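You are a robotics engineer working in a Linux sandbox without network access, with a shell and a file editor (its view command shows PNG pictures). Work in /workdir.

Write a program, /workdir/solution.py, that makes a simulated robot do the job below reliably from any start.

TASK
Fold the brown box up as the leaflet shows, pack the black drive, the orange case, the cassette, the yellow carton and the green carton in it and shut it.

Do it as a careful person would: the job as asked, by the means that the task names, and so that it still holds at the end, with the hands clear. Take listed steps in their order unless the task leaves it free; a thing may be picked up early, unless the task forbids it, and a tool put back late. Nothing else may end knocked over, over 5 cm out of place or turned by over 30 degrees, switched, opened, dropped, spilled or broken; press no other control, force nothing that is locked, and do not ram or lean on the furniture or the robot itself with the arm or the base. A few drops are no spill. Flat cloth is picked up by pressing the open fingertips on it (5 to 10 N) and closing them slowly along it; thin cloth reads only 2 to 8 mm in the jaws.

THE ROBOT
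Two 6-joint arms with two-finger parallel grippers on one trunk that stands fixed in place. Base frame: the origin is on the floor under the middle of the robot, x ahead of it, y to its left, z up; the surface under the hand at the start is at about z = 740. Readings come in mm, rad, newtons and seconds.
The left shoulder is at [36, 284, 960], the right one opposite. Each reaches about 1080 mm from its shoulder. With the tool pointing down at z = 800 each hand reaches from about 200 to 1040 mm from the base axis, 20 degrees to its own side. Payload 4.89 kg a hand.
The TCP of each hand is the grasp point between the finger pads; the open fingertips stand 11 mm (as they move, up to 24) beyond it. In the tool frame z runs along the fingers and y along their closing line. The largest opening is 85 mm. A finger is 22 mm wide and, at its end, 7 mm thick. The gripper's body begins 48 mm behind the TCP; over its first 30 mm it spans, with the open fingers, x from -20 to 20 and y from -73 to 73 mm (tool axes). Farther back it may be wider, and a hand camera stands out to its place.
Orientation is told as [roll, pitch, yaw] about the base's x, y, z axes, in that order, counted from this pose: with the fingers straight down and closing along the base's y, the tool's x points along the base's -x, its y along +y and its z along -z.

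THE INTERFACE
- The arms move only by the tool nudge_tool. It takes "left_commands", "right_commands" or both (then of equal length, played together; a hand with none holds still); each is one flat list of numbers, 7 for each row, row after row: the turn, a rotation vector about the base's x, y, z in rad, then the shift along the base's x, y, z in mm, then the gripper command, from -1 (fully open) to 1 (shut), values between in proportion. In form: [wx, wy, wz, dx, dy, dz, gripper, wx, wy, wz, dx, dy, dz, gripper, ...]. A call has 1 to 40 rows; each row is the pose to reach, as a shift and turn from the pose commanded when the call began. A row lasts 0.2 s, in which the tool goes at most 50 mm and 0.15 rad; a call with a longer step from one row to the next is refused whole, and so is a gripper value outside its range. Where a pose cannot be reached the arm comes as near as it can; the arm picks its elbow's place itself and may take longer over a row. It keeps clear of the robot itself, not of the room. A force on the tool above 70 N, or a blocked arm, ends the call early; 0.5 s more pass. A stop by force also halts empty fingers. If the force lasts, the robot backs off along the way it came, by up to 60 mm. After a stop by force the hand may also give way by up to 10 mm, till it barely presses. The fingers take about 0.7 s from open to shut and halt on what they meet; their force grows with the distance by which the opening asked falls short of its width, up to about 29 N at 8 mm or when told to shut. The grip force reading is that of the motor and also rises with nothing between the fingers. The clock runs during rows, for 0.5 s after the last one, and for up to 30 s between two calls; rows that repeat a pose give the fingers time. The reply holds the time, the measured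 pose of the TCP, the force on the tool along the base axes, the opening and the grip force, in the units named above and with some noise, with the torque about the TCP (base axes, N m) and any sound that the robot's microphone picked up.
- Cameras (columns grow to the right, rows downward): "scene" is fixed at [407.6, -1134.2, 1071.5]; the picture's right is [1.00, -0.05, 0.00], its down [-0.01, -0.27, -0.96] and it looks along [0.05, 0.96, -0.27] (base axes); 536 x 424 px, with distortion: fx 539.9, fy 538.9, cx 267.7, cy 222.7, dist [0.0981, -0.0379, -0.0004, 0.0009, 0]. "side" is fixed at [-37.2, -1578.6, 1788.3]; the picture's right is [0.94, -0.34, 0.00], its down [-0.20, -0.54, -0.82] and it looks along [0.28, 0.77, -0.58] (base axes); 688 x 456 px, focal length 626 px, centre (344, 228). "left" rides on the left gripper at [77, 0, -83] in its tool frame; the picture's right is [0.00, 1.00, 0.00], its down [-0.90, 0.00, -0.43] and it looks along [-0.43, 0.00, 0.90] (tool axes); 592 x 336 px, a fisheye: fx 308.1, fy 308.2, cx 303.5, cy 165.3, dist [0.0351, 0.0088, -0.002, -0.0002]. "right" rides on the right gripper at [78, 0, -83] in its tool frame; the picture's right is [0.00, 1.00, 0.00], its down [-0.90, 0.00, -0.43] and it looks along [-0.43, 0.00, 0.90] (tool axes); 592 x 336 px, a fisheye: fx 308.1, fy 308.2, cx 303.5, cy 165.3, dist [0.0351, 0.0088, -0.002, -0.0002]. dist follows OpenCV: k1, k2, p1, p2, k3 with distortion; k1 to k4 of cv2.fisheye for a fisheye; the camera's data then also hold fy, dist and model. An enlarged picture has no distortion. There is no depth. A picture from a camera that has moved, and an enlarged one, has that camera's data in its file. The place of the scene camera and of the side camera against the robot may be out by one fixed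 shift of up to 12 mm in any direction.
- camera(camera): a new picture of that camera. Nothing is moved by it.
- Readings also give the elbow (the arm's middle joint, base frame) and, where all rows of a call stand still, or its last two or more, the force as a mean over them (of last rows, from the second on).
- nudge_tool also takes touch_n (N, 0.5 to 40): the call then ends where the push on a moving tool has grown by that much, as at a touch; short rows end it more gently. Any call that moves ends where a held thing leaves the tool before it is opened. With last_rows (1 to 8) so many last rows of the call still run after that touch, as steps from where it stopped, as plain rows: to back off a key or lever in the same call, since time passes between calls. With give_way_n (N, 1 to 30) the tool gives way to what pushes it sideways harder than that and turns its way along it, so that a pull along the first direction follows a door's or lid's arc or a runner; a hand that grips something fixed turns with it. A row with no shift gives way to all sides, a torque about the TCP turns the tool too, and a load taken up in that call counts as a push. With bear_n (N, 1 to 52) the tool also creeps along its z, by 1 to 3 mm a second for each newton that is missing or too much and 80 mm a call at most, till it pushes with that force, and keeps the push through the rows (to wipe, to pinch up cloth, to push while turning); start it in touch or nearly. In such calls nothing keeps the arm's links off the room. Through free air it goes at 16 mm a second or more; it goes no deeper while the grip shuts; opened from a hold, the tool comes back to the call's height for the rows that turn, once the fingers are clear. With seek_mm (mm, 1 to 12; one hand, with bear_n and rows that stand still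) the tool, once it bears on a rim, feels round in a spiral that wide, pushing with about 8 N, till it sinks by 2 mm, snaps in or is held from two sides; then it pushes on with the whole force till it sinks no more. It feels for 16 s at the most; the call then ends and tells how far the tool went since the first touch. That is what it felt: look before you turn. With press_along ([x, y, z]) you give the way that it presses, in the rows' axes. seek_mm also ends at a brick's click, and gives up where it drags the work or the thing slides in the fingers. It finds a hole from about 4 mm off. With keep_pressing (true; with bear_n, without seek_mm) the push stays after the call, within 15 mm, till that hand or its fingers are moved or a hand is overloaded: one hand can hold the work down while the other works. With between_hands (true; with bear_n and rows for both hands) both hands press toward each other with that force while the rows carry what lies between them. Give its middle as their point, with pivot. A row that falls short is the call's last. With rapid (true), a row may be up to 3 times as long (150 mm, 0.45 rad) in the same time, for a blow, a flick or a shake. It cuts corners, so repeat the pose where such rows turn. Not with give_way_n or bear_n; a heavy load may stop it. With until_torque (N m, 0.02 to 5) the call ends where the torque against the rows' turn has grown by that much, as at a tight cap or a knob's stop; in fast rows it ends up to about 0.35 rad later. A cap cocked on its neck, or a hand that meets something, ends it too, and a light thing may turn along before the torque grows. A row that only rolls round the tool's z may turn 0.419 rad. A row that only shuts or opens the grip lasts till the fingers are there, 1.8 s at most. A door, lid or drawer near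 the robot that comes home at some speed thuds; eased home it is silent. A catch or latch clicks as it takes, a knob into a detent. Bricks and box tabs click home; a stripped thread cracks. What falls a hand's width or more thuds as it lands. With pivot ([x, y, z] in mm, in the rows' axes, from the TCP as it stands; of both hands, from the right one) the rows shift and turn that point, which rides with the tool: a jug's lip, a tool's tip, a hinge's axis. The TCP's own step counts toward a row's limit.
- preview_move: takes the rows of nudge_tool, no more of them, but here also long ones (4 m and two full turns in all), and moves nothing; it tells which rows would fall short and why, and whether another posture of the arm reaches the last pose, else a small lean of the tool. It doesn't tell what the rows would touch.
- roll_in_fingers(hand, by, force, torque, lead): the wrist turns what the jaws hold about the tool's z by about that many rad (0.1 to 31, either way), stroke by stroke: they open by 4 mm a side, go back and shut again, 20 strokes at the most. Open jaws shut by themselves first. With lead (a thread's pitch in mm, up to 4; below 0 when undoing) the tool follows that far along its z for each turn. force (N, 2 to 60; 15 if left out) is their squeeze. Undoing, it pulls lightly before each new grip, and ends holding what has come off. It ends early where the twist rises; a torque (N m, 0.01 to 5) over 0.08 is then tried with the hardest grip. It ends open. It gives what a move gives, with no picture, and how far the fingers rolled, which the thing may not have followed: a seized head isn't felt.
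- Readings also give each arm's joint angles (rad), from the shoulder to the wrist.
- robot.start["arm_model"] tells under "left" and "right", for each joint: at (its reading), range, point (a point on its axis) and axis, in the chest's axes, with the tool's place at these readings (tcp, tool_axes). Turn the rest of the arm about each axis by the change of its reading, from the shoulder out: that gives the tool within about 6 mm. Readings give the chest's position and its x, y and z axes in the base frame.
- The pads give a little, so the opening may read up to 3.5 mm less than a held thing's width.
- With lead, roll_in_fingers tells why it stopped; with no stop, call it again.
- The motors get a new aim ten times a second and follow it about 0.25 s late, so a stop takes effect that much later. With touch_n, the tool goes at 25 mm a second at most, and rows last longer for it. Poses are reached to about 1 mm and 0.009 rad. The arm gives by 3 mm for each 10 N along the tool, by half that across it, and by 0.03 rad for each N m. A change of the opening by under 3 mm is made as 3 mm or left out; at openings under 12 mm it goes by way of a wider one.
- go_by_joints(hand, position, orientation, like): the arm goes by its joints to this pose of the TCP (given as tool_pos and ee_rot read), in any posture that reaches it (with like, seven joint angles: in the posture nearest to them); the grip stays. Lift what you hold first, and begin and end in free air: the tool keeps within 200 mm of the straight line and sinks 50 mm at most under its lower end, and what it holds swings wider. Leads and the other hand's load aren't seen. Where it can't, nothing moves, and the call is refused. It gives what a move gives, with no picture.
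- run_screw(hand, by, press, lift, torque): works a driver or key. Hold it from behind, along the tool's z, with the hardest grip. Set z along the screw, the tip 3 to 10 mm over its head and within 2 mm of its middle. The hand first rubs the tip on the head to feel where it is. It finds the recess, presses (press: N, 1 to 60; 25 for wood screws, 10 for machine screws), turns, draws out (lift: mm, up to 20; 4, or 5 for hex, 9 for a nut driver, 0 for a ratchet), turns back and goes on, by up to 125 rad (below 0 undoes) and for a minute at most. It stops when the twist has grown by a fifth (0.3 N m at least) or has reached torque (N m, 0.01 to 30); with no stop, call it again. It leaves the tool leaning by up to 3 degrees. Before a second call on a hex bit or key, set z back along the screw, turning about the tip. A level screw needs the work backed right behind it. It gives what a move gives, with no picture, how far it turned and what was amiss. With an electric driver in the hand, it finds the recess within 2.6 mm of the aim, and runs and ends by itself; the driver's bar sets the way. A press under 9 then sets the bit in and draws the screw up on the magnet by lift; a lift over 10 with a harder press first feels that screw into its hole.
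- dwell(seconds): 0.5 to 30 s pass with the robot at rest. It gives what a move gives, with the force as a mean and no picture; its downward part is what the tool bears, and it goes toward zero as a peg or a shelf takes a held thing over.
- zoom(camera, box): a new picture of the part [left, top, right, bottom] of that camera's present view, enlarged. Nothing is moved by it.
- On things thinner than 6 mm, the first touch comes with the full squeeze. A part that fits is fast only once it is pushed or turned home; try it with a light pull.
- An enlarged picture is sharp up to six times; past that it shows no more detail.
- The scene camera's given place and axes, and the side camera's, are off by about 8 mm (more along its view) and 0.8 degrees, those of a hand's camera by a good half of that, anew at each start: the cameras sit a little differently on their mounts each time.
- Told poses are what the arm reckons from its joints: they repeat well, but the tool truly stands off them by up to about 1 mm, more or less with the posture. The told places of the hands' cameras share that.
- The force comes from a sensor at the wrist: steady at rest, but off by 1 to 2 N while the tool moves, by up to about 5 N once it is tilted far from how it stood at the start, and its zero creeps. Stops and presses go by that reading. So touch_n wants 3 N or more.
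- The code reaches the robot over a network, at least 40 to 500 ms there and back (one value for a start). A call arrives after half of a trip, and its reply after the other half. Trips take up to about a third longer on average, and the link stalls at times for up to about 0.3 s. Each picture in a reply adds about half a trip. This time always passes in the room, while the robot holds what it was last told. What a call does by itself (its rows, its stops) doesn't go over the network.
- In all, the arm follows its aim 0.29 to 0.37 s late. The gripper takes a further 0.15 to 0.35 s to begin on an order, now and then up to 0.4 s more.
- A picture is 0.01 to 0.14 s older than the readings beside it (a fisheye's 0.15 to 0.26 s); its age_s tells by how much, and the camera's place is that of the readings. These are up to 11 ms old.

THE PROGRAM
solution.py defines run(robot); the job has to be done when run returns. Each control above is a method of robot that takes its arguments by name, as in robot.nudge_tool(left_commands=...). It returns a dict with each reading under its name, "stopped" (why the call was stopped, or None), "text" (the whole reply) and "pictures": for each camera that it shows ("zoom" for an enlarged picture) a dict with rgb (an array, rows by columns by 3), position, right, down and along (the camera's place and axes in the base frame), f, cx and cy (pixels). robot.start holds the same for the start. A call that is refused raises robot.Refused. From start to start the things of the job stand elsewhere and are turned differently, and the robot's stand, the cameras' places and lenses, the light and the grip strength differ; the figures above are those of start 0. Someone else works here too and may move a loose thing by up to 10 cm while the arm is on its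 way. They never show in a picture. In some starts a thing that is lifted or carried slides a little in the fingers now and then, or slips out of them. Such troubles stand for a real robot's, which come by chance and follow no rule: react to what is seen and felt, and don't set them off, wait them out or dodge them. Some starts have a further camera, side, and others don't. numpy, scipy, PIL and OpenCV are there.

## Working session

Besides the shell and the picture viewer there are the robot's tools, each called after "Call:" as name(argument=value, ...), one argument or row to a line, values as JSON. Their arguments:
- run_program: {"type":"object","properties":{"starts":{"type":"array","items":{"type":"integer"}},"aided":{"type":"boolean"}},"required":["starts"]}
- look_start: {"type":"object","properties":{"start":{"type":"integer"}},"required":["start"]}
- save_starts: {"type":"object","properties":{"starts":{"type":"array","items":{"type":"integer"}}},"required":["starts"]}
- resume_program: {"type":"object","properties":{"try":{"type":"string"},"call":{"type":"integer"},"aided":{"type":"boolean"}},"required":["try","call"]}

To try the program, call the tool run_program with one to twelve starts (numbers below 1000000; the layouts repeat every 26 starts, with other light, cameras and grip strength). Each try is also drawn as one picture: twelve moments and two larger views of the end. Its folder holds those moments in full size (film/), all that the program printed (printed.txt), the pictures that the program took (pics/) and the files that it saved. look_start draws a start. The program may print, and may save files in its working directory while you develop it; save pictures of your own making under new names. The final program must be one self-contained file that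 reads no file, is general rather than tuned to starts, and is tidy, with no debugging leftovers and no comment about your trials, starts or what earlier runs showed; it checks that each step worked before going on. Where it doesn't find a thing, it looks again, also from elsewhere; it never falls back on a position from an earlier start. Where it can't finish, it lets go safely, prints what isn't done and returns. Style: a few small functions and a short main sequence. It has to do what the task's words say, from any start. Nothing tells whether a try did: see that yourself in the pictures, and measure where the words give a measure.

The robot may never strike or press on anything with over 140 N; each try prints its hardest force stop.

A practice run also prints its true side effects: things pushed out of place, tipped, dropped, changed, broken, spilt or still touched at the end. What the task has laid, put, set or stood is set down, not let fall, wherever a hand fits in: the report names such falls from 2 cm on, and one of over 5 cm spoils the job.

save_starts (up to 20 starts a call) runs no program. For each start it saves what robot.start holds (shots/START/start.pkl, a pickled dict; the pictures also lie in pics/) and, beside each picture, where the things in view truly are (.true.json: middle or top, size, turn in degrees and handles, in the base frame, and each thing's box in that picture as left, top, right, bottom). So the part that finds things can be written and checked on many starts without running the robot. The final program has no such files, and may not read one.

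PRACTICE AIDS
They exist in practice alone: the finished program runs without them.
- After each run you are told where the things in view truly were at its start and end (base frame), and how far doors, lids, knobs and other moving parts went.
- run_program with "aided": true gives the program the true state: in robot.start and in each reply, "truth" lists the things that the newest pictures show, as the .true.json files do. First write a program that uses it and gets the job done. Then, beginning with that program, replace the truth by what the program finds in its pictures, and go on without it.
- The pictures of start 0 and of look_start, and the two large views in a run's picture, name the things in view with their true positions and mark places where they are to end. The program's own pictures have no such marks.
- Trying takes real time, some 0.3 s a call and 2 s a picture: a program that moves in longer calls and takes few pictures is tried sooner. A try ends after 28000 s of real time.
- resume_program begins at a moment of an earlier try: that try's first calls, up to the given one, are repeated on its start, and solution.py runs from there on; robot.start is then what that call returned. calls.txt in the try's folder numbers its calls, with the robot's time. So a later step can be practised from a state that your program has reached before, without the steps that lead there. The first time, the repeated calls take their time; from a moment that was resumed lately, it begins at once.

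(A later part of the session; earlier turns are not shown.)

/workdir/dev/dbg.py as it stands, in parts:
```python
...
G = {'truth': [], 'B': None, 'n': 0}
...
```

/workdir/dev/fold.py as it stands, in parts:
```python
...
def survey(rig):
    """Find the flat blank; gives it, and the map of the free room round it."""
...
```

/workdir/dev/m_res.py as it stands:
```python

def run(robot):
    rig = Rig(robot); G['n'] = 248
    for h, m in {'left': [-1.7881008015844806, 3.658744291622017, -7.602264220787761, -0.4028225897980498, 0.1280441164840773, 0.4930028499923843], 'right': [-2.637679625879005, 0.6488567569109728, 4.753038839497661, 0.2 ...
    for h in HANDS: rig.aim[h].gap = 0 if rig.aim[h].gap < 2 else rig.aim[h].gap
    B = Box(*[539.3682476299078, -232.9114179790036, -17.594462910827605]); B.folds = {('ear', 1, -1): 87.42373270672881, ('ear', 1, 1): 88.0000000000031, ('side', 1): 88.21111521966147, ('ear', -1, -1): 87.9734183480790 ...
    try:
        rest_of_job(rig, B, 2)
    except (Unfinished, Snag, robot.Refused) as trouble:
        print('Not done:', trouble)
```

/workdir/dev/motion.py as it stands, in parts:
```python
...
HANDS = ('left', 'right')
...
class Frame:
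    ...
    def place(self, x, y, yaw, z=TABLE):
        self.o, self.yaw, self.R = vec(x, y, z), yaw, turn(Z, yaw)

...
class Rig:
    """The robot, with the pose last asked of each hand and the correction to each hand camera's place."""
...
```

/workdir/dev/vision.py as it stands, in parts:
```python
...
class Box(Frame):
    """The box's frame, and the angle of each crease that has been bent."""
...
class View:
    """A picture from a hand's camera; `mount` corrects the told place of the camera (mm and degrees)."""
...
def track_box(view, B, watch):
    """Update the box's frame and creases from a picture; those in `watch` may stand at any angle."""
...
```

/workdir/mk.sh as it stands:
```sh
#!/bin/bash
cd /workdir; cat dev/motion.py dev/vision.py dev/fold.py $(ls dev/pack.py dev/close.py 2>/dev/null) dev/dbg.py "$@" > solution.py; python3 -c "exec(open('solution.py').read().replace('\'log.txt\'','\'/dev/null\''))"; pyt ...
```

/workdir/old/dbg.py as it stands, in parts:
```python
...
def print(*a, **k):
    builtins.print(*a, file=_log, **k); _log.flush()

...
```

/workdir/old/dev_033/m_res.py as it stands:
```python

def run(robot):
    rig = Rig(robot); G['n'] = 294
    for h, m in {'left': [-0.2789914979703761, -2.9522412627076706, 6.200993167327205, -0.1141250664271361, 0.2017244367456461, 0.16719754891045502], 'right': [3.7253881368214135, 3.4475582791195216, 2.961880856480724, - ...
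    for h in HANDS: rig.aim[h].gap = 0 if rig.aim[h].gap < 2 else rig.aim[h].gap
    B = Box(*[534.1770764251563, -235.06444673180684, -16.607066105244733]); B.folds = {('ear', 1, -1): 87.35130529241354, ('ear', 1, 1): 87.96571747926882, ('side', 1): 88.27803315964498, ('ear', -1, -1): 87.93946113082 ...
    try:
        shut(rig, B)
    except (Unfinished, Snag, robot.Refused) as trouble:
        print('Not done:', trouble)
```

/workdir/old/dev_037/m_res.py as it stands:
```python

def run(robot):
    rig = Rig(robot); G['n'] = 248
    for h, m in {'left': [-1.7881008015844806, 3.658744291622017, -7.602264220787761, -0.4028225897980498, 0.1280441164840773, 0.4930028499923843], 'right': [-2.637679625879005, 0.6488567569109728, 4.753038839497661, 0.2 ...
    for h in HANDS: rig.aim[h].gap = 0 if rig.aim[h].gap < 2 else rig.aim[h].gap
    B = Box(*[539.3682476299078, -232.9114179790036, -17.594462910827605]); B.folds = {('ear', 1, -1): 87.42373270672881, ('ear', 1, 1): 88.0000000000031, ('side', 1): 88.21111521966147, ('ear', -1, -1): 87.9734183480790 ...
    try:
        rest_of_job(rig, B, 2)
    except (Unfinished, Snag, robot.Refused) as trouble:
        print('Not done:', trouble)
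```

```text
truly, at the start (base frame, mm): brown box middle [517.0, -314.0, 741.0], turned 146.0 degrees; black drive middle [379.0, 166.0, 752.0], turned 15.0 degrees; brown box inside top [516.0, -316.0, 743.0], turned 146.0 degrees; orange case middle [457.0, 195.0, 752.0], turned 7.0 degrees; cassette middle [484.0, 47.0, 752.0], turned 14.0 degrees; yellow carton middle [402.0, 30.0, 757.0], turned 8.0 degrees; green carton middle [450.0, 118.0, 757.0], turned 104.0 degrees; brown box front wall middle [579.0, -221.0, 741.0], turned to -0.0 degrees (shut 90.0, open 0.0); brown box wall top middle [595.0, -196.0, 741.0], turned to -0.0 degrees (shut 90.0, open 0.0); brown box inner wall middle [611.0, -173.0, 741.0], turned to -0.0 degrees (shut 90.0, open 0.0); brown box left front ear middle [681.0, -288.0, 741.0], turned to -0.0 degrees (shut 90.0, open 0.0); green audio lead middle [661.0, 224.0, 746.0]; brown box left side middle [619.0, -382.0, 741.0], turned to 0.0 degrees (shut 90.0, open 0.0); brown box right front ear middle [478.0, -153.0, 741.0], turned to -0.0 degrees (shut 90.0, open 0.0); red audio lead middle [661.0, 268.0, 746.0]; brown box right side middle [415.0, -247.0, 741.0], turned to 0.0 degrees (shut 90.0, open 0.0)
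truly, at the end (base frame, mm): brown box middle [536.0, -236.0, 741.0], turned 164.0 degrees; black drive middle [497.0, -213.0, 751.0], turned 74.0 degrees; brown box inside top [535.0, -238.0, 743.0], turned 164.0 degrees; orange case middle [488.0, -273.0, 751.0], turned -15.0 degrees; cassette middle [577.0, -250.0, 751.0], turned 75.0 degrees; yellow carton middle [557.0, -295.0, 756.0], turned -105.0 degrees; green carton middle [583.0, -196.0, 756.0], turned 75.0 degrees; brown box back wall middle [512.0, -320.0, 767.0], turned to 87.5 degrees (shut 90.0, open 0.0); brown box lid middle [534.0, -243.0, 792.0], turned to 92.9 degrees (shut 90.0, open 0.0); brown box left back ear middle [579.0, -335.0, 767.0], turned to 89.4 degrees (shut 90.0, open 0.0); brown box right back ear middle [448.0, -298.0, 767.0], turned to 89.4 degrees (shut 90.0, open 0.0); brown box left lid wing middle [623.0, -264.0, 772.0], turned to 91.3 degrees (shut 90.0, open 0.0); brown box right lid wing middle [446.0, -215.0, 772.0], turned to 90.1 degrees (shut 90.0, open 0.0); brown box left side middle [629.0, -262.0, 767.0], turned to 89.6 degrees (shut 90.0, open 0.0); brown box right side middle [443.0, -210.0, 767.0], turned to 89.6 degrees (shut 90.0, open 0.0); brown box wall top middle [558.0, -156.0, 793.0], turned to 87.9 degrees (shut 90.0, open 0.0)
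truly, parts that move: brown box front wall turns from 90 (shut) to 0 (open) degrees: -0 at the start, -0.1 to 90.5 on the way, 89.4 at the end; brown box wall top turns from 90 (shut) to 0 (open) degrees: -0 at the start, -0 to 95.1 on the way, 87.9 at the end; brown box inner wall turns from 90 (shut) to 0 (open) degrees: -0 at the start, -0 to 154.6 on the way, 91.6 at the end; brown box left front ear turns from 90 (shut) to 0 (open) degrees: -0 at the start, -51.5 to 152.3 on the way, 89.6 at the end; brown box left side turns from 90 (shut) to 0 (open) degrees: 0 at the start, 0 to 152.9 on the way, 89.6 at the end; brown box right front ear turns from 90 (shut) to 0 (open) degrees: -0 at the start, -59 to 150.9 on the way, 89.6 at the end; brown box right side turns from 90 (shut) to 0 (open) degrees: 0 at the start, 0 to 155 on the way, 89.6 at the end; brown box back wall turns from 90 (shut) to 0 (open) degrees: -0 at the start, -1.6 to 90.5 on the way, 87.5 at the end

start 115: the program ran to its end; ended at 883 s after 353 calls; force stops 2, the hardest at 84 N; side effects: none; picture: runs/038_start115/film.png
truly, at the start (base frame, mm): brown box middle [533.0, -100.0, 741.0], turned 173.0 degrees; black drive middle [556.0, 277.0, 752.0], turned -82.0 degrees; brown box inside top [533.0, -102.0, 743.0], turned 173.0 degrees; orange case middle [576.0, 197.0, 752.0], turned -90.0 degrees; cassette middle [426.0, 187.0, 752.0], turned -83.0 degrees; yellow carton middle [418.0, 269.0, 757.0], turned -89.0 degrees; green carton middle [500.0, 212.0, 757.0], turned 7.0 degrees; brown box front wall middle [546.0, 11.0, 741.0], turned to -0.0 degrees (shut 90.0, open 0.0); red audio lead middle [661.0, 418.0, 746.0]; blue audio lead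 middle [661.0, 462.0, 746.0]; green audio lead middle [661.0, 374.0, 746.0]; brown box wall top middle [550.0, 40.0, 741.0], turned to -0.0 degrees (shut 90.0, open 0.0); brown box left side middle [655.0, -114.0, 741.0], turned to 0.0 degrees (shut 90.0, open 0.0); yellow audio lead middle [661.0, 506.0, 746.0]; brown box left front ear middle [668.0, -3.0, 741.0], turned to -0.0 degrees (shut 90.0, open 0.0); audio lead tray middle [700.0, 438.0, 745.0], turned -90.0 degrees
truly, at the end (base frame, mm): brown box middle [558.0, -73.0, 741.0], turned -178.0 degrees; black drive middle [507.0, -65.0, 751.0], turned -88.0 degrees; brown box inside top [558.0, -74.0, 743.0], turned -178.0 degrees; orange case middle [515.0, -119.0, 751.0], turned -178.0 degrees; cassette middle [597.0, -77.0, 751.0], turned -88.0 degrees; yellow carton middle [589.0, -129.0, 756.0], turned -89.0 degrees; green carton middle [589.0, -13.0, 756.0], turned -84.0 degrees; brown box lid flap middle [560.0, -137.0, 949.0], turned to 55.9 degrees (shut 90.0, open 0.0); brown box lid middle [562.0, -174.0, 861.0], turned to 50.9 degrees (shut 90.0, open 0.0); brown box right lid wing middle [468.0, -158.0, 860.0], turned to 86.9 degrees (shut 90.0, open 0.0)
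truly, parts that move: brown box front wall turns from 90 (shut) to 0 (open) degrees: -0 at the start, -0.1 to 90.5 on the way, 89.5 at the end; brown box wall top turns from 90 (shut) to 0 (open) degrees: -0 at the start, -0 to 95.1 on the way, 85.2 at the end; brown box left side turns from 90 (shut) to 0 (open) degrees: 0 at the start, 0 to 151.7 on the way, 90.1 at the end; brown box left front ear turns from 90 (shut) to 0 (open) degrees: -0 at the start, -47.4 to 150.7 on the way, 89.6 at the end; brown box inner wall turns from 90 (shut) to 0 (open) degrees: -0 at the start, -0 to 154.7 on the way, 93.9 at the end; brown box right side turns from 90 (shut) to 0 (open) degrees: 0 at the start, 0 to 149.8 on the way, 90 at the end; brown box back wall turns from 90 (shut) to 0 (open) degrees: -0 at the start, -1.7 to 90.5 on the way, 51.3 at the end; brown box right front ear turns from 90 (shut) to 0 (open) degrees: -0 at the start, -40.1 to 152.9 on the way, 89.6 at the end
Stopped: the lid does not stay shut. Not done: shut the box

start 117: the program ran to its end; ended at 761 s after 328 calls; force stops 0; side effects: none; picture: runs/038_start117/film.png
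truly, at the start (base frame, mm): brown box middle [522.0, -194.0, 741.0], turned -178.0 degrees; black drive middle [541.0, 177.0, 752.0], turned -89.0 degrees; brown box inside top [522.0, -195.0, 743.0], turned -178.0 degrees; orange case middle [551.0, 95.0, 752.0], turned -97.0 degrees; cassette middle [401.0, 104.0, 752.0], turned -90.0 degrees; yellow carton middle [404.0, 187.0, 757.0], turned -96.0 degrees; green carton middle [477.0, 119.0, 757.0], turned 0.0 degrees; green audio lead middle [661.0, 274.0, 746.0]; red audio lead middle [661.0, 318.0, 746.0]; blue audio lead middle [661.0, 362.0, 746.0]; audio lead tray middle [700.0, 338.0, 745.0], turned -90.0 degrees; yellow audio lead middle [661.0, 406.0, 746.0]; red audio plug middle [741.0, 304.0, 751.0], turned 90.0 degrees; green audio plug middle [741.0, 260.0, 751.0], turned 90.0 degrees; blue audio plug middle [741.0, 348.0, 751.0], turned 90.0 degrees; yellow audio plug middle [741.0, 392.0, 751.0], turned 90.0 degrees
truly, at the end (base frame, mm): brown box middle [525.0, -194.0, 741.0], turned -176.0 degrees; black drive middle [481.0, -184.0, 751.0], turned -86.0 degrees; brown box inside top [526.0, -196.0, 743.0], turned -176.0 degrees; orange case middle [492.0, -242.0, 751.0], turned -176.0 degrees; cassette middle [568.0, -193.0, 751.0], turned -86.0 degrees; yellow carton middle [564.0, -243.0, 756.0], turned -86.0 degrees; green carton middle [556.0, -140.0, 756.0], turned -87.0 degrees; brown box back wall middle [531.0, -282.0, 767.0], turned to 87.5 degrees (shut 90.0, open 0.0); brown box lid middle [526.0, -201.0, 792.0], turned to 92.7 degrees (shut 90.0, open 0.0); brown box right back ear middle [463.0, -282.0, 767.0], turned to 89.4 degrees (shut 90.0, open 0.0); brown box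 left back ear middle [599.0, -273.0, 767.0], turned to 89.4 degrees (shut 90.0, open 0.0); brown box right lid wing middle [434.0, -204.0, 772.0], turned to 89.9 degrees (shut 90.0, open 0.0); brown box left lid wing middle [617.0, -192.0, 772.0], turned to 91.3 degrees (shut 90.0, open 0.0); brown box right side middle [429.0, -200.0, 767.0], turned to 89.6 degrees (shut 90.0, open 0.0); brown box left side middle [622.0, -188.0, 767.0], turned to 89.6 degrees (shut 90.0, open 0.0); brown box wall top middle [520.0, -111.0, 792.0], turned to 91.4 degrees (shut 90.0, open 0.0)
truly, parts that move: brown box left back ear turns from 90 (shut) to 0 (open) degrees: 0 at the start, -48.2 to 149.4 on the way, 89.4 at the end; brown box left side turns from 90 (shut) to 0 (open) degrees: 0 at the start, 0 to 151.9 on the way, 89.6 at the end; brown box back wall turns from 90 (shut) to 0 (open) degrees: -0 at the start, -0.8 to 90.5 on the way, 87.5 at the end; brown box right back ear turns from 90 (shut) to 0 (open) degrees: 0 at the start, -55.4 to 150.5 on the way, 89.4 at the end; brown box lid turns from 90 (shut) to 0 (open) degrees: 0 at the start, -0.5 to 92.7 on the way, 92.7 at the end; brown box right side turns from 90 (shut) to 0 (open) degrees: 0 at the start, 0 to 153.9 on the way, 89.6 at the end; brown box front wall turns from 90 (shut) to 0 (open) degrees: -0 at the start, -0.1 to 90.5 on the way, 89.5 at the end; brown box wall top turns from 90 (shut) to 0 (open) degrees: -0 at the start, -0 to 94.7 on the way, 91.4 at the end

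start 119: the program ran to its end; ended at 721 s after 334 calls; force stops 0; side effects: none; picture: runs/038_start119/film.png
truly, at the start (base frame, mm): brown box middle [428.0, -268.0, 741.0], turned -172.0 degrees; black drive middle [357.0, 36.0, 752.0], turned 88.0 degrees; brown box inside top [429.0, -269.0, 743.0], turned -172.0 degrees; orange case middle [352.0, 118.0, 752.0], turned 80.0 degrees; cassette middle [501.0, 102.0, 752.0], turned 87.0 degrees; yellow carton middle [494.0, 20.0, 757.0], turned 81.0 degrees; green carton middle [424.0, 91.0, 757.0], turned 177.0 degrees; box leaflet middle [753.0, -427.0, 873.0], turned -91.0 degrees; brown box left back ear middle [565.0, -360.0, 741.0], turned to 0.0 degrees (shut 90.0, open 0.0); brown box left side middle [549.0, -250.0, 741.0], turned to 0.0 degrees (shut 90.0, open 0.0); brown box back wall middle [445.0, -379.0, 741.0], turned to -0.0 degrees (shut 90.0, open 0.0); brown box left lid wing middle [572.0, -471.0, 741.0], turned to 0.0 degrees (shut 90.0, open 0.0); green audio plug middle [641.0, 210.0, 751.0], turned 90.0 degrees; green audio lead middle [561.0, 224.0, 746.0]; red audio plug middle [641.0, 254.0, 751.0], turned 90.0 degrees; brown box lid middle [460.0, -485.0, 741.0], turned to 0.0 degrees (shut 90.0, open 0.0)
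truly, at the end (base frame, mm): brown box middle [500.0, -209.0, 741.0], turned 176.0 degrees; black drive middle [457.0, -193.0, 751.0], turned 86.0 degrees; brown box inside top [500.0, -210.0, 743.0], turned 176.0 degrees; orange case middle [461.0, -252.0, 751.0], turned -4.0 degrees; cassette middle [544.0, -214.0, 751.0], turned 85.0 degrees; yellow carton middle [531.0, -263.0, 756.0], turned 86.0 degrees; green carton middle [539.0, -162.0, 756.0], turned 86.0 degrees; brown box back wall middle [493.0, -296.0, 767.0], turned to 87.5 degrees (shut 90.0, open 0.0); brown box lid middle [499.0, -216.0, 792.0], turned to 92.5 degrees (shut 90.0, open 0.0); brown box left back ear middle [561.0, -297.0, 767.0], turned to 89.4 degrees (shut 90.0, open 0.0); brown box right back ear middle [426.0, -287.0, 767.0], turned to 89.5 degrees (shut 90.0, open 0.0); brown box left lid wing middle [591.0, -220.0, 773.0], turned to 91.0 degrees (shut 90.0, open 0.0); brown box right lid wing middle [408.0, -205.0, 773.0], turned to 89.6 degrees (shut 90.0, open 0.0); brown box left side middle [596.0, -216.0, 767.0], turned to 89.6 degrees (shut 90.0, open 0.0); brown box right side middle [404.0, -201.0, 767.0], turned to 90.4 degrees (shut 90.0, open 0.0); brown box wall top middle [506.0, -125.0, 793.0], turned to 89.1 degrees (shut 90.0, open 0.0)
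truly, parts that move: brown box left back ear turns from 90 (shut) to 0 (open) degrees: 0 at the start, -54.4 to 151.4 on the way, 89.4 at the end; brown box left side turns from 90 (shut) to 0 (open) degrees: 0 at the start, 0 to 153.7 on the way, 89.6 at the end; brown box back wall turns from 90 (shut) to 0 (open) degrees: -0 at the start, -0.5 to 90.5 on the way, 87.5 at the end; brown box left lid wing turns from 90 (shut) to 0 (open) degrees: 0 at the start, 0 to 158.1 on the way, 91 at the end; brown box lid turns from 90 (shut) to 0 (open) degrees: 0 at the start, -0.3 to 92.5 on the way, 92.5 at the end; brown box left front ear turns from 90 (shut) to 0 (open) degrees: -0 at the start, -54.4 to 151.6 on the way, 89.6 at the end; brown box front wall turns from 90 (shut) to 0 (open) degrees: -0 at the start, -0.1 to 90.5 on the way, 89.5 at the end; brown box right back ear turns from 90 (shut) to 0 (open) degrees: 0 at the start, -50.6 to 150.7 on the way, 89.5 at the end

start 124: the program ran to its end; ended at 814 s after 327 calls; force stops 0; side effects: none; picture: runs/038_start124/film.png
truly, at the start (base frame, mm): brown box middle [459.0, -237.0, 741.0], turned 179.0 degrees; black drive middle [443.0, 126.0, 752.0], turned -82.0 degrees; brown box inside top [459.0, -239.0, 743.0], turned 179.0 degrees; orange case middle [462.0, 45.0, 752.0], turned -90.0 degrees; cassette middle [312.0, 37.0, 752.0], turned -83.0 degrees; yellow carton middle [305.0, 120.0, 757.0], turned -89.0 degrees; green carton middle [386.0, 61.0, 757.0], turned 7.0 degrees; box leaflet middle [739.0, -419.0, 873.0], turned -95.0 degrees; brown box left lid wing middle [567.0, -461.0, 741.0], turned to 0.0 degrees (shut 90.0, open 0.0); brown box left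 back ear middle [579.0, -351.0, 741.0], turned to 0.0 degrees (shut 90.0, open 0.0); brown box left side middle [581.0, -239.0, 741.0], turned to 0.0 degrees (shut 90.0, open 0.0); brown box lid middle [455.0, -456.0, 741.0], turned to 0.0 degrees (shut 90.0, open 0.0); brown box back wall middle [457.0, -349.0, 741.0], turned to -0.0 degrees (shut 90.0, open 0.0); brown box lid flap middle [454.0, -559.0, 741.0], turned to 0.0 degrees (shut 90.0, open 0.0); green audio lead middle [561.0, 224.0, 746.0]; green audio plug middle [641.0, 210.0, 751.0], turned 90.0 degrees
truly, at the end (base frame, mm): brown box middle [502.0, -203.0, 741.0], turned 173.0 degrees; black drive middle [458.0, -185.0, 751.0], turned -96.0 degrees; brown box inside top [501.0, -205.0, 743.0], turned 173.0 degrees; orange case middle [459.0, -246.0, 751.0], turned 174.0 degrees; cassette middle [544.0, -210.0, 751.0], turned -96.0 degrees; yellow carton middle [530.0, -258.0, 756.0], turned -96.0 degrees; green carton middle [541.0, -157.0, 756.0], turned -97.0 degrees; brown box back wall middle [491.0, -290.0, 767.0], turned to 87.5 degrees (shut 90.0, open 0.0); brown box lid middle [501.0, -210.0, 792.0], turned to 92.6 degrees (shut 90.0, open 0.0); brown box right back ear middle [424.0, -278.0, 767.0], turned to 89.4 degrees (shut 90.0, open 0.0); brown box left back ear middle [559.0, -294.0, 767.0], turned to 89.4 degrees (shut 90.0, open 0.0); brown box right lid wing middle [409.0, -196.0, 772.0], turned to 88.9 degrees (shut 90.0, open 0.0); brown box left lid wing middle [592.0, -218.0, 772.0], turned to 90.7 degrees (shut 90.0, open 0.0); brown box right side middle [405.0, -192.0, 767.0], turned to 89.6 degrees (shut 90.0, open 0.0); brown box left side middle [598.0, -214.0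, 767.0], turned to 89.6 degrees (shut 90.0, open 0.0); brown box wall top middle [511.0, -120.0, 793.0], turned to 87.8 degrees (shut 90.0, open 0.0)
truly, parts that move: brown box left lid wing turns from 90 (shut) to 0 (open) degrees: 0 at the start, 0 to 157.3 on the way, 90.7 at the end; brown box left back ear turns from 90 (shut) to 0 (open) degrees: 0 at the start, -48.9 to 152 on the way, 89.4 at the end; brown box left side turns from 90 (shut) to 0 (open) degrees: 0 at the start, 0 to 152.2 on the way, 89.6 at the end; brown box lid turns from 90 (shut) to 0 (open) degrees: 0 at the start, -0.5 to 92.6 on the way, 92.6 at the end; brown box back wall turns from 90 (shut) to 0 (open) degrees: -0 at the start, -1.5 to 90.5 on the way, 87.5 at the end; brown box lid flap turns from 90 (shut) to 0 (open) degrees: 0 at the start, 0 to 100.6 on the way, 86.7 at the end; brown box left front ear turns from 90 (shut) to 0 (open) degrees: -0 at the start, -48.9 to 150.3 on the way, 89.6 at the end; brown box front wall turns from 90 (shut) to 0 (open) degrees: -0 at the start, -0.1 to 90.5 on the way, 89.5 at the end

start 126: the program ran to its end; ended at 755 s after 332 calls; force stops 0; side effects: none; picture: runs/038_start126/film.png
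truly, at the start (base frame, mm): brown box middle [419.0, -161.0, 741.0], turned 164.0 degrees; black drive middle [387.0, 135.0, 752.0], turned -175.0 degrees; brown box inside top [418.0, -163.0, 743.0], turned 164.0 degrees; orange case middle [305.0, 120.0, 752.0], turned 177.0 degrees; cassette middle [304.0, 270.0, 752.0], turned -176.0 degrees; yellow carton middle [387.0, 273.0, 757.0], turned 178.0 degrees; green carton middle [325.0, 194.0, 757.0], turned -86.0 degrees; yellow audio lead middle [561.0, 356.0, 746.0]; yellow audio plug middle [641.0, 342.0, 751.0], turned 90.0 degrees; yellow audio plug middle [691.0, 366.0, 751.0], turned 90.0 degrees; brown box left side middle [536.0, -196.0, 741.0], turned to 0.0 degrees (shut 90.0, open 0.0); brown box left front ear middle [568.0, -88.0, 741.0], turned to -0.0 degrees (shut 90.0, open 0.0); blue audio lead middle [561.0, 312.0, 746.0]; blue audio plug middle [691.0, 322.0, 751.0], turned 90.0 degrees; blue audio plug middle [641.0, 298.0, 751.0], turned 90.0 degrees; audio lead tray middle [600.0, 288.0, 745.0], turned -90.0 degrees
truly, at the end (base frame, mm): brown box middle [485.0, -134.0, 741.0], turned 176.0 degrees; black drive middle [444.0, -118.0, 751.0], turned -94.0 degrees; brown box inside top [485.0, -135.0, 743.0], turned 176.0 degrees; orange case middle [446.0, -178.0, 751.0], turned 176.0 degrees; cassette middle [528.0, -139.0, 751.0], turned -94.0 degrees; yellow carton middle [516.0, -189.0, 756.0], turned 86.0 degrees; green carton middle [523.0, -86.0, 756.0], turned -94.0 degrees; brown box back wall middle [479.0, -221.0, 767.0], turned to 87.5 degrees (shut 90.0, open 0.0); brown box lid middle [484.0, -141.0, 792.0], turned to 92.7 degrees (shut 90.0, open 0.0); brown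 box right back ear middle [411.0, -212.0, 767.0], turned to 89.4 degrees (shut 90.0, open 0.0); brown box left back ear middle [547.0, -222.0, 767.0], turned to 89.4 degrees (shut 90.0, open 0.0); brown box right lid wing middle [393.0, -131.0, 772.0], turned to 90.3 degrees (shut 90.0, open 0.0); brown box left lid wing middle [576.0, -144.0, 772.0], turned to 91.5 degrees (shut 90.0, open 0.0); brown box right side middle [388.0, -127.0, 767.0], turned to 89.6 degrees (shut 90.0, open 0.0); brown box left side middle [581.0, -140.0, 767.0], turned to 89.6 degrees (shut 90.0, open 0.0); brown box wall top middle [491.0, -50.0, 793.0], turned to 86.0 degrees (shut 90.0, open 0.0)
truly, parts that move: brown box left side turns from 90 (shut) to 0 (open) degrees: 0 at the start, 0 to 152.8 on the way, 89.6 at the end; brown box left front ear turns from 90 (shut) to 0 (open) degrees: -0 at the start, -51.4 to 149.5 on the way, 89.6 at the end; brown box front wall turns from 90 (shut) to 0 (open) degrees: -0 at the start, -0.1 to 90.5 on the way, 89.5 at the end; brown box wall top turns from 90 (shut) to 0 (open) degrees: -0 at the start, -0 to 95.1 on the way, 86 at the end; brown box left back ear turns from 90 (shut) to 0 (open) degrees: 0 at the start, -51.3 to 151.4 on the way, 89.4 at the end; brown box inner wall turns from 90 (shut) to 0 (open) degrees: -0 at the start, -0 to 153.4 on the way, 93.4 at the end; brown box back wall turns from 90 (shut) to 0 (open) degrees: -0 at the start, -1.5 to 90.5 on the way, 87.5 at the end; brown box right side turns from 90 (shut) to 0 (open) degrees: 0 at the start, 0 to 152.6 on the way, 89.6 at the end
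```

View /workdir/runs/038_start115/film.png

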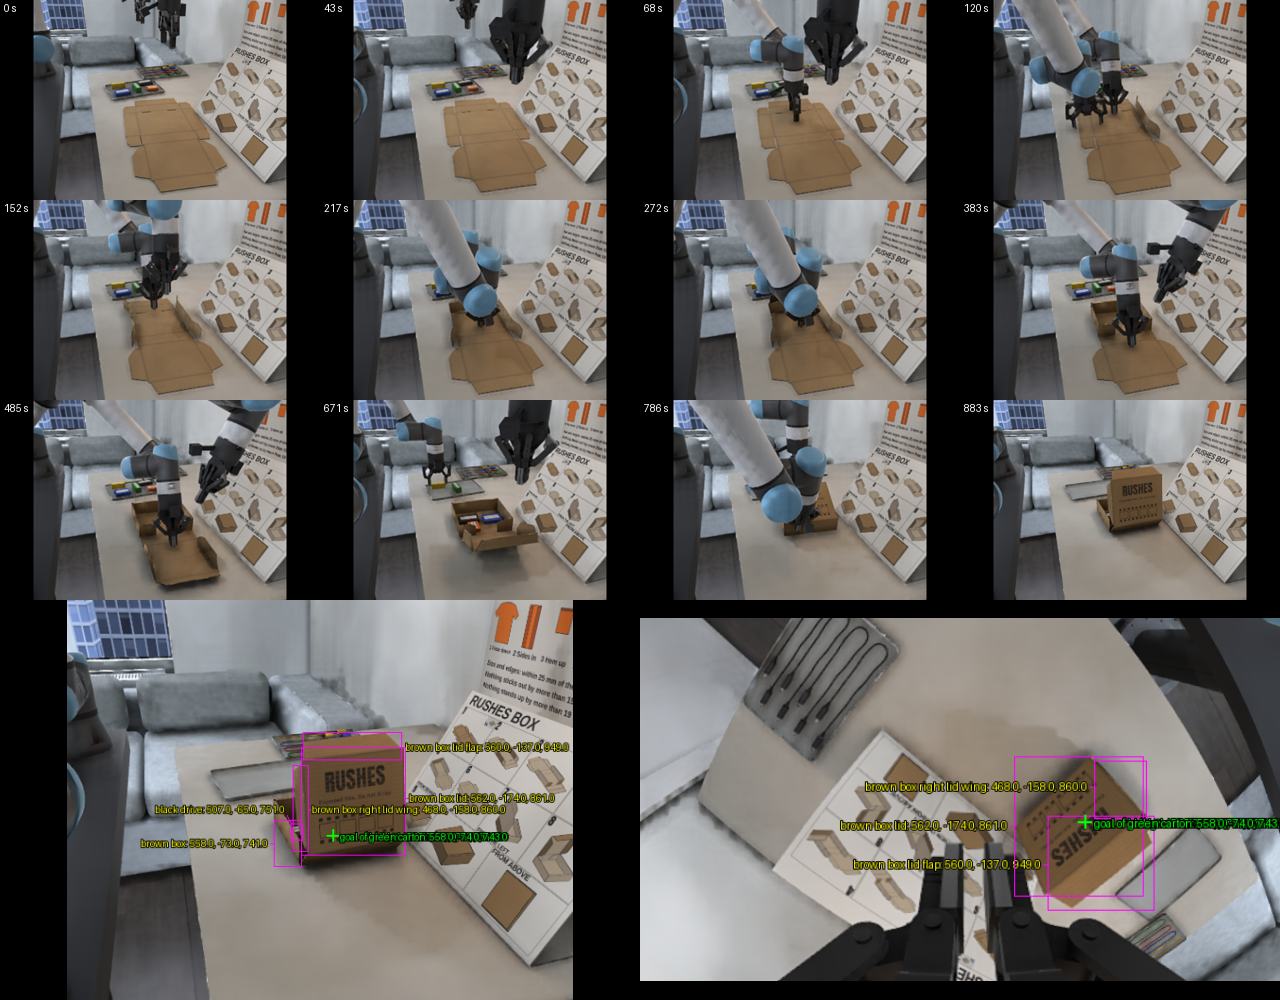

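```bash
cd /workdir && cp solution.py old/solution_038.py; ls runs/038_start115 runs/038_start115/pics | tail -40; tail -62 runs/038_start115/calls.txt | cut -c1-260
```

```text
299_left.json
299_left.png
301_left.json
301_left.png
303_left.json
303_left.png
305_left.json
305_left.png
307_left.json
307_left.png
318_left.json
318_left.png
320_left.json
320_left.png
322_left.json
322_left.png
324_left.json
324_left.png
326_left.json
326_left.png
337_left.json
337_left.png
339_left.json
339_left.png
341_left.json
341_left.png
350_left.json
350_left.png
367_right.json
367_right.png
370_left.json
370_left.png
372_left.json
372_left.png
383_right.json
383_right.png
386_left.json
386_left.png
396_right.json
396_right.png
292 733.6 s camera
293 736.3 s nudge_tool
294 736.7 s camera
295 741.2 s nudge_tool
296 742.6 s nudge_tool
297 746.5 s nudge_tool
298 751.7 s nudge_tool
299 755.5 s nudge_tool
300 757.4 s nudge_tool
301 759.6 s nudge_tool
302 760.0 s camera
303 762.8 s nudge_tool
304 764.1 s nudge_tool
305 766.9 s nudge_tool
306 768.3 s nudge_tool
307 771.7 s nudge_tool
308 774.0 s nudge_tool
309 776.5 s nudge_tool
310 778.5 s nudge_tool
311 780.8 s nudge_tool
312 784.9 s nudge_tool
313 786.5 s nudge_tool
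314 788.4 s nudge_tool
315 791.2 s nudge_tool
316 794.3 s nudge_tool
317 797.3 s nudge_tool
318 797.7 s camera
319 800.7 s nudge_tool
320 803.7 s nudge_tool
321 804.1 s camera
322 806.7 s nudge_tool
323 807.1 s camera
324 811.7 s nudge_tool
325 813.1 s nudge_tool
326 817.0 s nudge_tool
327 822.3 s nudge_tool
328 823.9 s nudge_tool
329 825.5 s nudge_tool
330 828.3 s nudge_tool
331 831.3 s nudge_tool
332 834.4 s nudge_tool
333 834.8 s camera
334 837.7 s nudge_tool
335 840.8 s nudge_tool
336 841.2 s camera
337 845.8 s nudge_tool
338 847.3 s nudge_tool
339 851.1 s nudge_tool
340 856.4 s nudge_tool
341 858.0 s nudge_tool
342 859.6 s nudge_tool
343 862.5 s nudge_tool
344 865.5 s nudge_tool
345 868.6 s nudge_tool
346 869.0 s camera
347 872.0 s nudge_tool
348 874.0 s nudge_tool
349 875.7 s nudge_tool
350 877.6 s nudge_tool
351 879.4 s nudge_tool
352 881.0 s nudge_tool
353 882.9 s nudge_tool
```

```bash
cd /workdir && python3 - <<'E'
from PIL import Image, ImageDraw
n=['339_left','341_left','350_left','367_right','370_left','372_left','383_right','386_left','396_right']
W=Image.new('RGB',(592*3,336*3))
for i,k in enumerate(n):
    im=Image.open(f'runs/038_start115/pics/{k}.png').convert('RGB'); ImageDraw.Draw(im).text((4,4),k,fill='red'); W.paste(im,(592*(i%3),336*(i//3)))
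W.save('pics/s115.png')
E
ls runs/038_start115; cat runs/038_start115/printed.txt; cat dev/dbg.py | head -70
```

```text
calls.txt
film
film.png
pics
printed.txt
solution.py
Stopped: the lid does not stay shut. Not done: shut the box

# ---- development hooks
import sys, pickle
np.set_printoptions(precision=1, suppress=True, linewidth=200)
_log = open('log.txt', 'w')
def note(*a):
    print(*a, file=_log); _log.flush()
G = {'truth': [], 'B': None, 'n': 0}
NAMES = {'front wall': 'front', 'wall top': 'rim', 'inner wall': 'inner', 'back wall': 'back', 'lid': 'lid', 'lid flap': 'flap'}
for _s, _w in ((1, 'left'), (-1, 'right')):
    NAMES.update({f'{_w} side': ('side', _s), f'{_w} lid wing': ('wing', _s), f'{_w} front ear': ('ear', _s, 1), f'{_w} back ear': ('ear', _s, -1)})
def short(n):
    return n[:2] if isinstance(n, str) else n[0][0] + ''.join('+' if k > 0 else '-' for k in n[1:])
def true_folds():
    return {NAMES[t['name'][10:]]: t['now'] for t in G['truth'] if 'now' in t}
def true_thing(name):
    return next((t for t in G['truth'] if t['name'] == name), None)
def compare(B, tag=''):
    G['B'] = B; t, f = true_thing('brown box'), true_folds()
    err = vec(*(B.R.T @ (B.o - t['centre']))[:2], B.yaw - (t['yaw'] % 360 - 180)) if t else '?'
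    note(f'  SEE#{G["n"]} {tag} at {B.o[:2]} {B.yaw:.1f} err {err}', ' '.join(f"{short(n)}={a:.0f}/{f.get(n, float('nan')):.0f}" for n, a in B.folds.items()))
class Spy:
    def __init__(self, robot):
        self.robot, self.start, self.Refused = robot, robot.start, robot.Refused
    def __getattr__(self, name):
        def call(**kw):
            r = getattr(self.robot, name)(**kw); G['n'] += 1
            G['truth'] = r.get('truth', G['truth'])
            if r.get('stopped'): note('    STOP', r['stopped'][:150])
            for line in r['text'].split('\n'):
                if 'click' in line or 'thud' in line or 'short by' in line: note('    HEARD', line[:150])
            return r
        return call
_init, _move, _track, _fit = Rig.__init__, Rig.move, track_box, fit
def _new_init(self, robot):
    _init(self, Spy(robot)); G['rig'] = self
def _new_move(self, h, *a, **k):
    f = sys._getframe(1)
    while f.f_code.co_name in ('travel', 'lift', 'bear', 'look', 'let_go'): f = f.f_back
    try:
        return _move(self, h, *a, **k)
    finally:
        m, B = self.measured(h), G['B'] or Frame(0, 0, 0)
        now = true_folds(); last = G.setdefault('last', {})
        changed = ' '.join(f'{short(n)}={v:.0f}' for n, v in now.items() if abs(v - last.get(n, 0)) > 2.5)
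        last.update({n: v for n, v in now.items() if abs(v - last.get(n, 0)) > 2.5})
        off = np.linalg.norm(m.p - self.aim[h].p)
        t = true_thing(G.get('thing'))
        if t and f.f_code.co_name in ('take', 'lower', 'bring', 'drop'): G['extra'] = f" thing {B.local(vec(*t['centre']))} yaw {(t['yaw'] - 90 - B.yaw + 45) % 180 - 45:.0f} tilt {t['tilt']}"
        note(f"#{G['n']} {self.now['t']:.0f}s {f.f_code.co_name} {h[0].upper()} {B.local(m.p + m.R[:, 2] * tip_len(m.gap))} F{self.force(h) @ B.R} g{m.gap:.0f} {changed}" + (f' OFF {off:.0f}' if off > 7 else '') + G.pop('extra', ''))
        pickle.dump(({k: v.tolist() for k, v in self.mount.items()}, [*B.o[:2], B.yaw], getattr(B, 'folds', {}), {k: v.gap for k, v in self.aim.items()}), open(f'state{G["n"]}.pkl', 'wb')) if G.get('save') and G['B'] else None
def fit(*a, **k):
    p, G['share'] = _fit(*a, **k)
    return p, G['share']
def track_box(view, B, watch):
    before = ([*B.o[:2], B.yaw], dict(B.folds), watch, view.mount.tolist())
    ok = _track(view, B, watch)
    G.setdefault('tracks', []).append((G['n'], before, true_thing('brown box'), true_folds(), {k: v.tolist() for k, v in G['rig'].mount.items()}, [*B.o[:2], B.yaw], dict(B.folds)))
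    pickle.dump(G['tracks'], open('tracks.pkl', 'wb'))
    keep(view, 'box')
    compare(B, f"{G['share']:.2f} {[short(w) for w in watch]}")
    return ok
Rig.__init__, Rig.move = _new_init, _new_move

_spot, _search = spot_thing, search
def search(*a):
    r = _search(*a); G['score'] = r[0]; return r
def spot_thing(view, thing, near):
    q, at = _spot(view, thing, near); t = true_thing(thing.name); G['thing'] = thing.name
    err = f"err {at.o[:2] - t['centre'][:2]} {(at.yaw - t['yaw'] + 180) % 180 - 90:.1f} z{t['centre'][2]:.0f} tilt {t['tilt']}" if t else f'at {at.o[:2]}'
```

View /workdir/pics/s115.png

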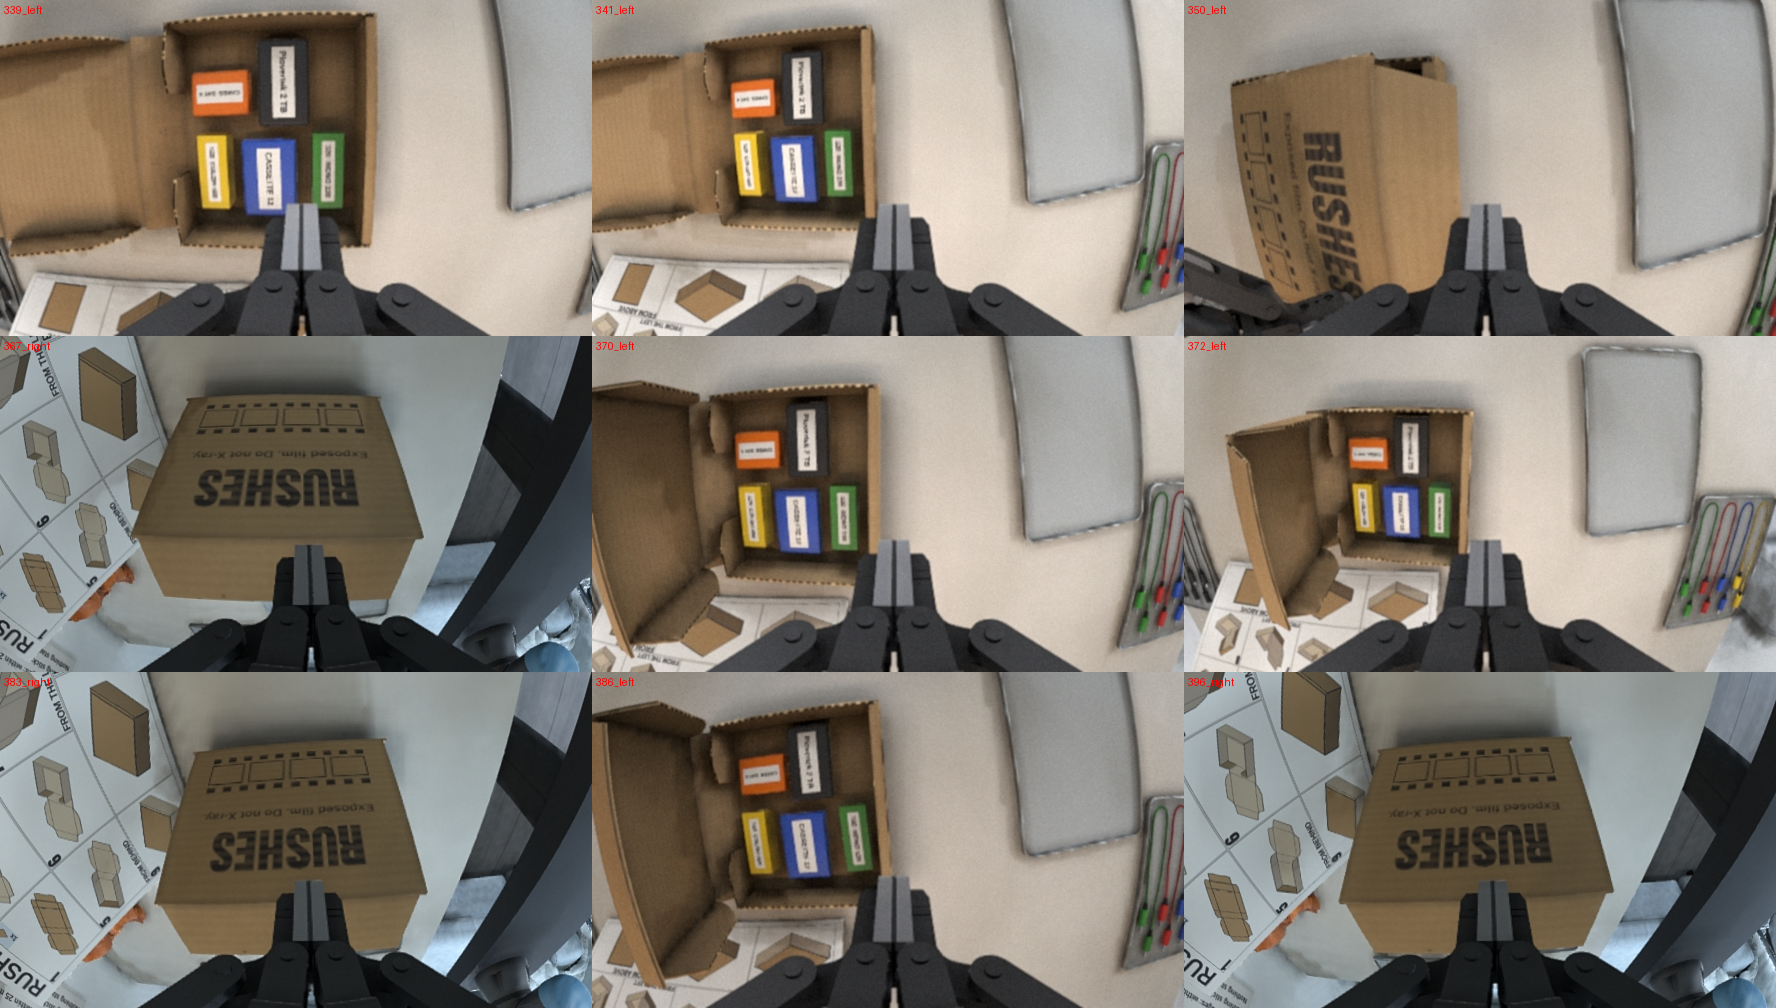

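```bash
cd /workdir && cat runs/038_start115/pics/341_left.json | head -c 900; ls runs/038_start115/pics/*.png | head -12; sed -n '1,22p;286,293p' runs/038_start115/calls.txt
```

```text
{"position": [498.6, 9.2, 1080.0], "right": [0.0616, 0.9981, -0.0039], "down": [0.9773, -0.0595, 0.2034], "along": [0.2028, -0.0164, -0.9791], "f": 308.1, "cx": 303.5, "cy": 165.3, "fy": 308.2, "dist": [0.0351, 0.0088, -0.002, -0.0002], "model": "fisheye", "age_s": 0.223}runs/038_start115/pics/000_left.png
runs/038_start115/pics/000_right.png
runs/038_start115/pics/000_scene.png
runs/038_start115/pics/000_side.png
runs/038_start115/pics/007_right.png
runs/038_start115/pics/010_right.png
runs/038_start115/pics/012_right.png
runs/038_start115/pics/015_right.png
runs/038_start115/pics/019_left.png
runs/038_start115/pics/021_left.png
runs/038_start115/pics/024_left.png
runs/038_start115/pics/036_left.png
1 1.2 s dwell
2 2.9 s nudge_tool
3 4.5 s nudge_tool
4 6.7 s nudge_tool
5 9.6 s nudge_tool
6 10.0 s camera
7 13.7 s nudge_tool
8 14.2 s camera
9 17.6 s nudge_tool
10 18.1 s camera
11 22.3 s nudge_tool
12 22.7 s camera
13 25.9 s nudge_tool
14 29.3 s nudge_tool
15 29.8 s camera
16 33.2 s nudge_tool
17 33.6 s camera
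18 37.9 s nudge_tool
19 38.3 s camera
20 41.1 s nudge_tool
21 43.4 s nudge_tool
22 46.6 s nudge_tool
286 722.5 s nudge_tool
287 724.6 s nudge_tool
288 726.2 s nudge_tool
289 728.5 s nudge_tool
290 728.9 s camera
291 733.2 s nudge_tool
292 733.6 s camera
293 736.3 s nudge_tool
```

```bash
cd /workdir && cat > res_un.py <<'E'
"""res_un.py RUN CALL PIC 'x,y,yaw guess' 'code': resume an unaided run; mounts and box from its pictures."""
import sys,glob,json,subprocess,numpy as np
from PIL import Image
run,call,pic,guess,code=sys.argv[1],int(sys.argv[2]),sys.argv[3],eval(sys.argv[4]),sys.argv[5]
exec(''.join(open(f'dev/{n}.py').read() for n in ('motion','vision')))
def load(p):
    d=json.load(open(p[:-4]+'.json')); d={k:(np.array(v) if k in('position','right','down','along') else v) for k,v in d.items()}
    d['rgb']=np.array(Image.open(p).convert('RGB')); return d
pics=[p for p in sorted(glob.glob(f'runs/{run}/pics/*.png')) if '/000_' not in p]
class R:
    mount={h:np.zeros(6) for h in HANDS}
    def lift(s,*a):pass
    def travel(s,*a,**k):pass
it=iter(pics)
def look(rig,h,*a): return View(load(next(it)),rig.mount[h])
rig=R(); B,room=survey(rig); print(B.o,B.yaw,rig.mount)
B.place(*guess); B.folds={('ear',1,-1):88,('ear',1,1):88,('side',1):89,('ear',-1,-1):88,('ear',-1,1):88,('side',-1):89,'rim':90,'inner':90,'front':88,('wing',1):90,('wing',-1):88,'flap':48,'lid':1,'back':25}
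for _ in range(2): print(track_box(View(load(f'runs/{run}/pics/{pic}.png'),rig.mount[pic[4:]]),B,()),B.o,B.yaw)
open('dev/m_res.py','w').write(f'''
def run(robot):
    rig = Rig(robot); G['n'] = {call + 1}
    for h, m in { {h:m.tolist() for h,m in rig.mount.items()}!r}.items(): rig.mount[h][:] = m
    for h in HANDS: rig.aim[h].gap = 0 if rig.aim[h].gap < 2 else rig.aim[h].gap
    B = Box(*{[float(v) for v in (*B.o[:2],B.yaw)]!r}); B.folds = { {k:float(v) for k,v in B.folds.items()}!r}; G['B'] = B
    try:
        {code}
    except (Unfinished, Snag, robot.Refused) as trouble:
        print('Not done:', trouble)
''')
subprocess.run(['./mk.sh','dev/m_res.py'])
E
python3 res_un.py 038_start115 292 339_left "558,-73,-3" "shut(rig, B)"
```

```text
Traceback (most recent call last):
  File "/workdir/res_un.py", line 16, in <module>
    rig=R(); B,room=survey(rig); print(B.o,B.yaw,rig.mount)
                    ^^^^^^
NameError: name 'survey' is not defined
```

```bash
cd /workdir && sed -i "s/('motion','vision')/('motion','vision','fold')/" res_un.py && python3 res_un.py 038_start115 292 339_left "558,-73,-3" "shut(rig, B)"
```

```text
[ 532.78135001 -100.48140811  740.        ] -6.883616411071886 {'left': array([ 2.88667267,  0.82669366,  8.53281411, -0.21296439, -0.4863767 ,
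        0.45909467]), 'right': array([-3.37694124, -1.2568331 , -1.88059136, -0.07110459,  0.48021046,
        0.64648194])}
False [558. -73. 740.] -3
False [558. -73. 740.] -3
```

```bash
cd /workdir && python3 res_un.py 038_start115 292 341_left "521.7,-102.4,-3.5" "bring_lid(rig, B); track_box(look(rig, 'left', B.world((-70, 120, 260)), B.R @ -X, 12), B, ()); tuck_flap(rig, B); press_lid(rig, B); rig.move('right', rig.aim['right'].shifted(B.R @ vec(0, -40, 0)), speed=60); park(rig, B, 'left'); park(rig, B, 'right'); B.folds.update(back=75, lid=45, flap=58); shut(rig, B)"
```

```text
[ 532.78135001 -100.48140811  740.        ] -6.883616411071886 {'left': array([ 2.88667267,  0.82669366,  8.53281411, -0.21296439, -0.4863767 ,
        0.45909467]), 'right': array([-3.37694124, -1.2568331 , -1.88059136, -0.07110459,  0.48021046,
        0.64648194])}
True [ 522.33690939 -101.87518043  740.        ] -3.4660901058608826
True [ 522.17265499 -101.8676302   740.        ] -3.457458198613365
```

Call:
resume_program(
  try="038_start115",
  call=292,
  aided=true,
)

```text
start 115: the program ran to its end; ended at 781 s after 19 calls; force stops 1, the hardest at 82 N; side effects: rushes box lid is still touched; picture: runs/039_start115/film.png
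truly, at the start (base frame, mm): brown box middle [533.0, -100.0, 741.0], turned 173.0 degrees; black drive middle [556.0, 277.0, 752.0], turned -82.0 degrees; brown box inside top [533.0, -102.0, 743.0], turned 173.0 degrees; orange case middle [576.0, 197.0, 752.0], turned -90.0 degrees; cassette middle [426.0, 187.0, 752.0], turned -83.0 degrees; yellow carton middle [418.0, 269.0, 757.0], turned -89.0 degrees; green carton middle [500.0, 212.0, 757.0], turned 7.0 degrees; brown box front wall middle [546.0, 11.0, 741.0], turned to -0.0 degrees (shut 90.0, open 0.0); red audio lead middle [661.0, 418.0, 746.0]; blue audio lead middle [661.0, 462.0, 746.0]; green audio lead middle [661.0, 374.0, 746.0]; brown box wall top middle [550.0, 40.0, 741.0], turned to -0.0 degrees (shut 90.0, open 0.0); brown box left side middle [655.0, -114.0, 741.0], turned to 0.0 degrees (shut 90.0, open 0.0); yellow audio lead middle [661.0, 506.0, 746.0]; brown box left front ear middle [668.0, -3.0, 741.0], turned to -0.0 degrees (shut 90.0, open 0.0); audio lead tray middle [700.0, 438.0, 745.0], turned -90.0 degrees
truly, at the end (base frame, mm): brown box middle [524.0, -99.0, 741.0], turned 176.0 degrees; black drive middle [480.0, -83.0, 751.0], turned -94.0 degrees; brown box inside top [523.0, -101.0, 743.0], turned 176.0 degrees; orange case middle [484.0, -142.0, 751.0], turned 176.0 degrees; cassette middle [567.0, -104.0, 751.0], turned -94.0 degrees; yellow carton middle [555.0, -153.0, 756.0], turned -94.0 degrees; green carton middle [561.0, -50.0, 756.0], turned -94.0 degrees; brown box lid flap middle [528.0, -26.0, 813.0], turned to 89.3 degrees (shut 90.0, open 0.0); brown box back wall middle [518.0, -187.0, 767.0], turned to 86.2 degrees (shut 90.0, open 0.0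); brown box right back ear middle [450.0, -178.0, 767.0], turned to 89.4 degrees (shut 90.0, open 0.0); brown box wall top middle [529.0, -16.0, 792.0], turned to 93.5 degrees (shut 90.0, open 0.0); brown box lid middle [523.0, -110.0, 813.0], turned to 79.4 degrees (shut 90.0, open 0.0); brown box inner wall middle [529.0, -19.0, 767.0], turned to 85.7 degrees (shut 90.0, open 0.0); brown box front wall middle [529.0, -12.0, 767.0], turned to 89.4 degrees (shut 90.0, open 0.0); brown box left back ear middle [586.0, -187.0, 767.0], turned to 89.4 degrees (shut 90.0, open 0.0); brown box right front ear middle [462.0, -11.0, 767.0], turned to 89.6 degrees (shut 90.0, open 0.0)
truly, parts that move: brown box front wall turns from 90 (shut) to 0 (open) degrees: -0 at the start, -0.1 to 90.5 on the way, 89.4 at the end; brown box wall top turns from 90 (shut) to 0 (open) degrees: -0 at the start, -0 to 95.1 on the way, 93.5 at the end; brown box left side turns from 90 (shut) to 0 (open) degrees: 0 at the start, 0 to 151.7 on the way, 89.6 at the end; brown box left front ear turns from 90 (shut) to 0 (open) degrees: -0 at the start, -47.4 to 150.7 on the way, 89.6 at the end; brown box inner wall turns from 90 (shut) to 0 (open) degrees: -0 at the start, -0 to 154.7 on the way, 85.7 at the end; brown box right side turns from 90 (shut) to 0 (open) degrees: 0 at the start, 0 to 149.8 on the way, 89.6 at the end; brown box back wall turns from 90 (shut) to 0 (open) degrees: -0 at the start, -1.7 to 90.5 on the way, 86.2 at the end; brown box right front ear turns from 90 (shut) to 0 (open) degrees: -0 at the start, -40.1 to 152.9 on the way, 89.6 at the end
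Not done: stopped in row 11 (left hand): the force on the tool passed its limit at 82 N (the readings are from after the stop); the commanded pose is now the measured one
```

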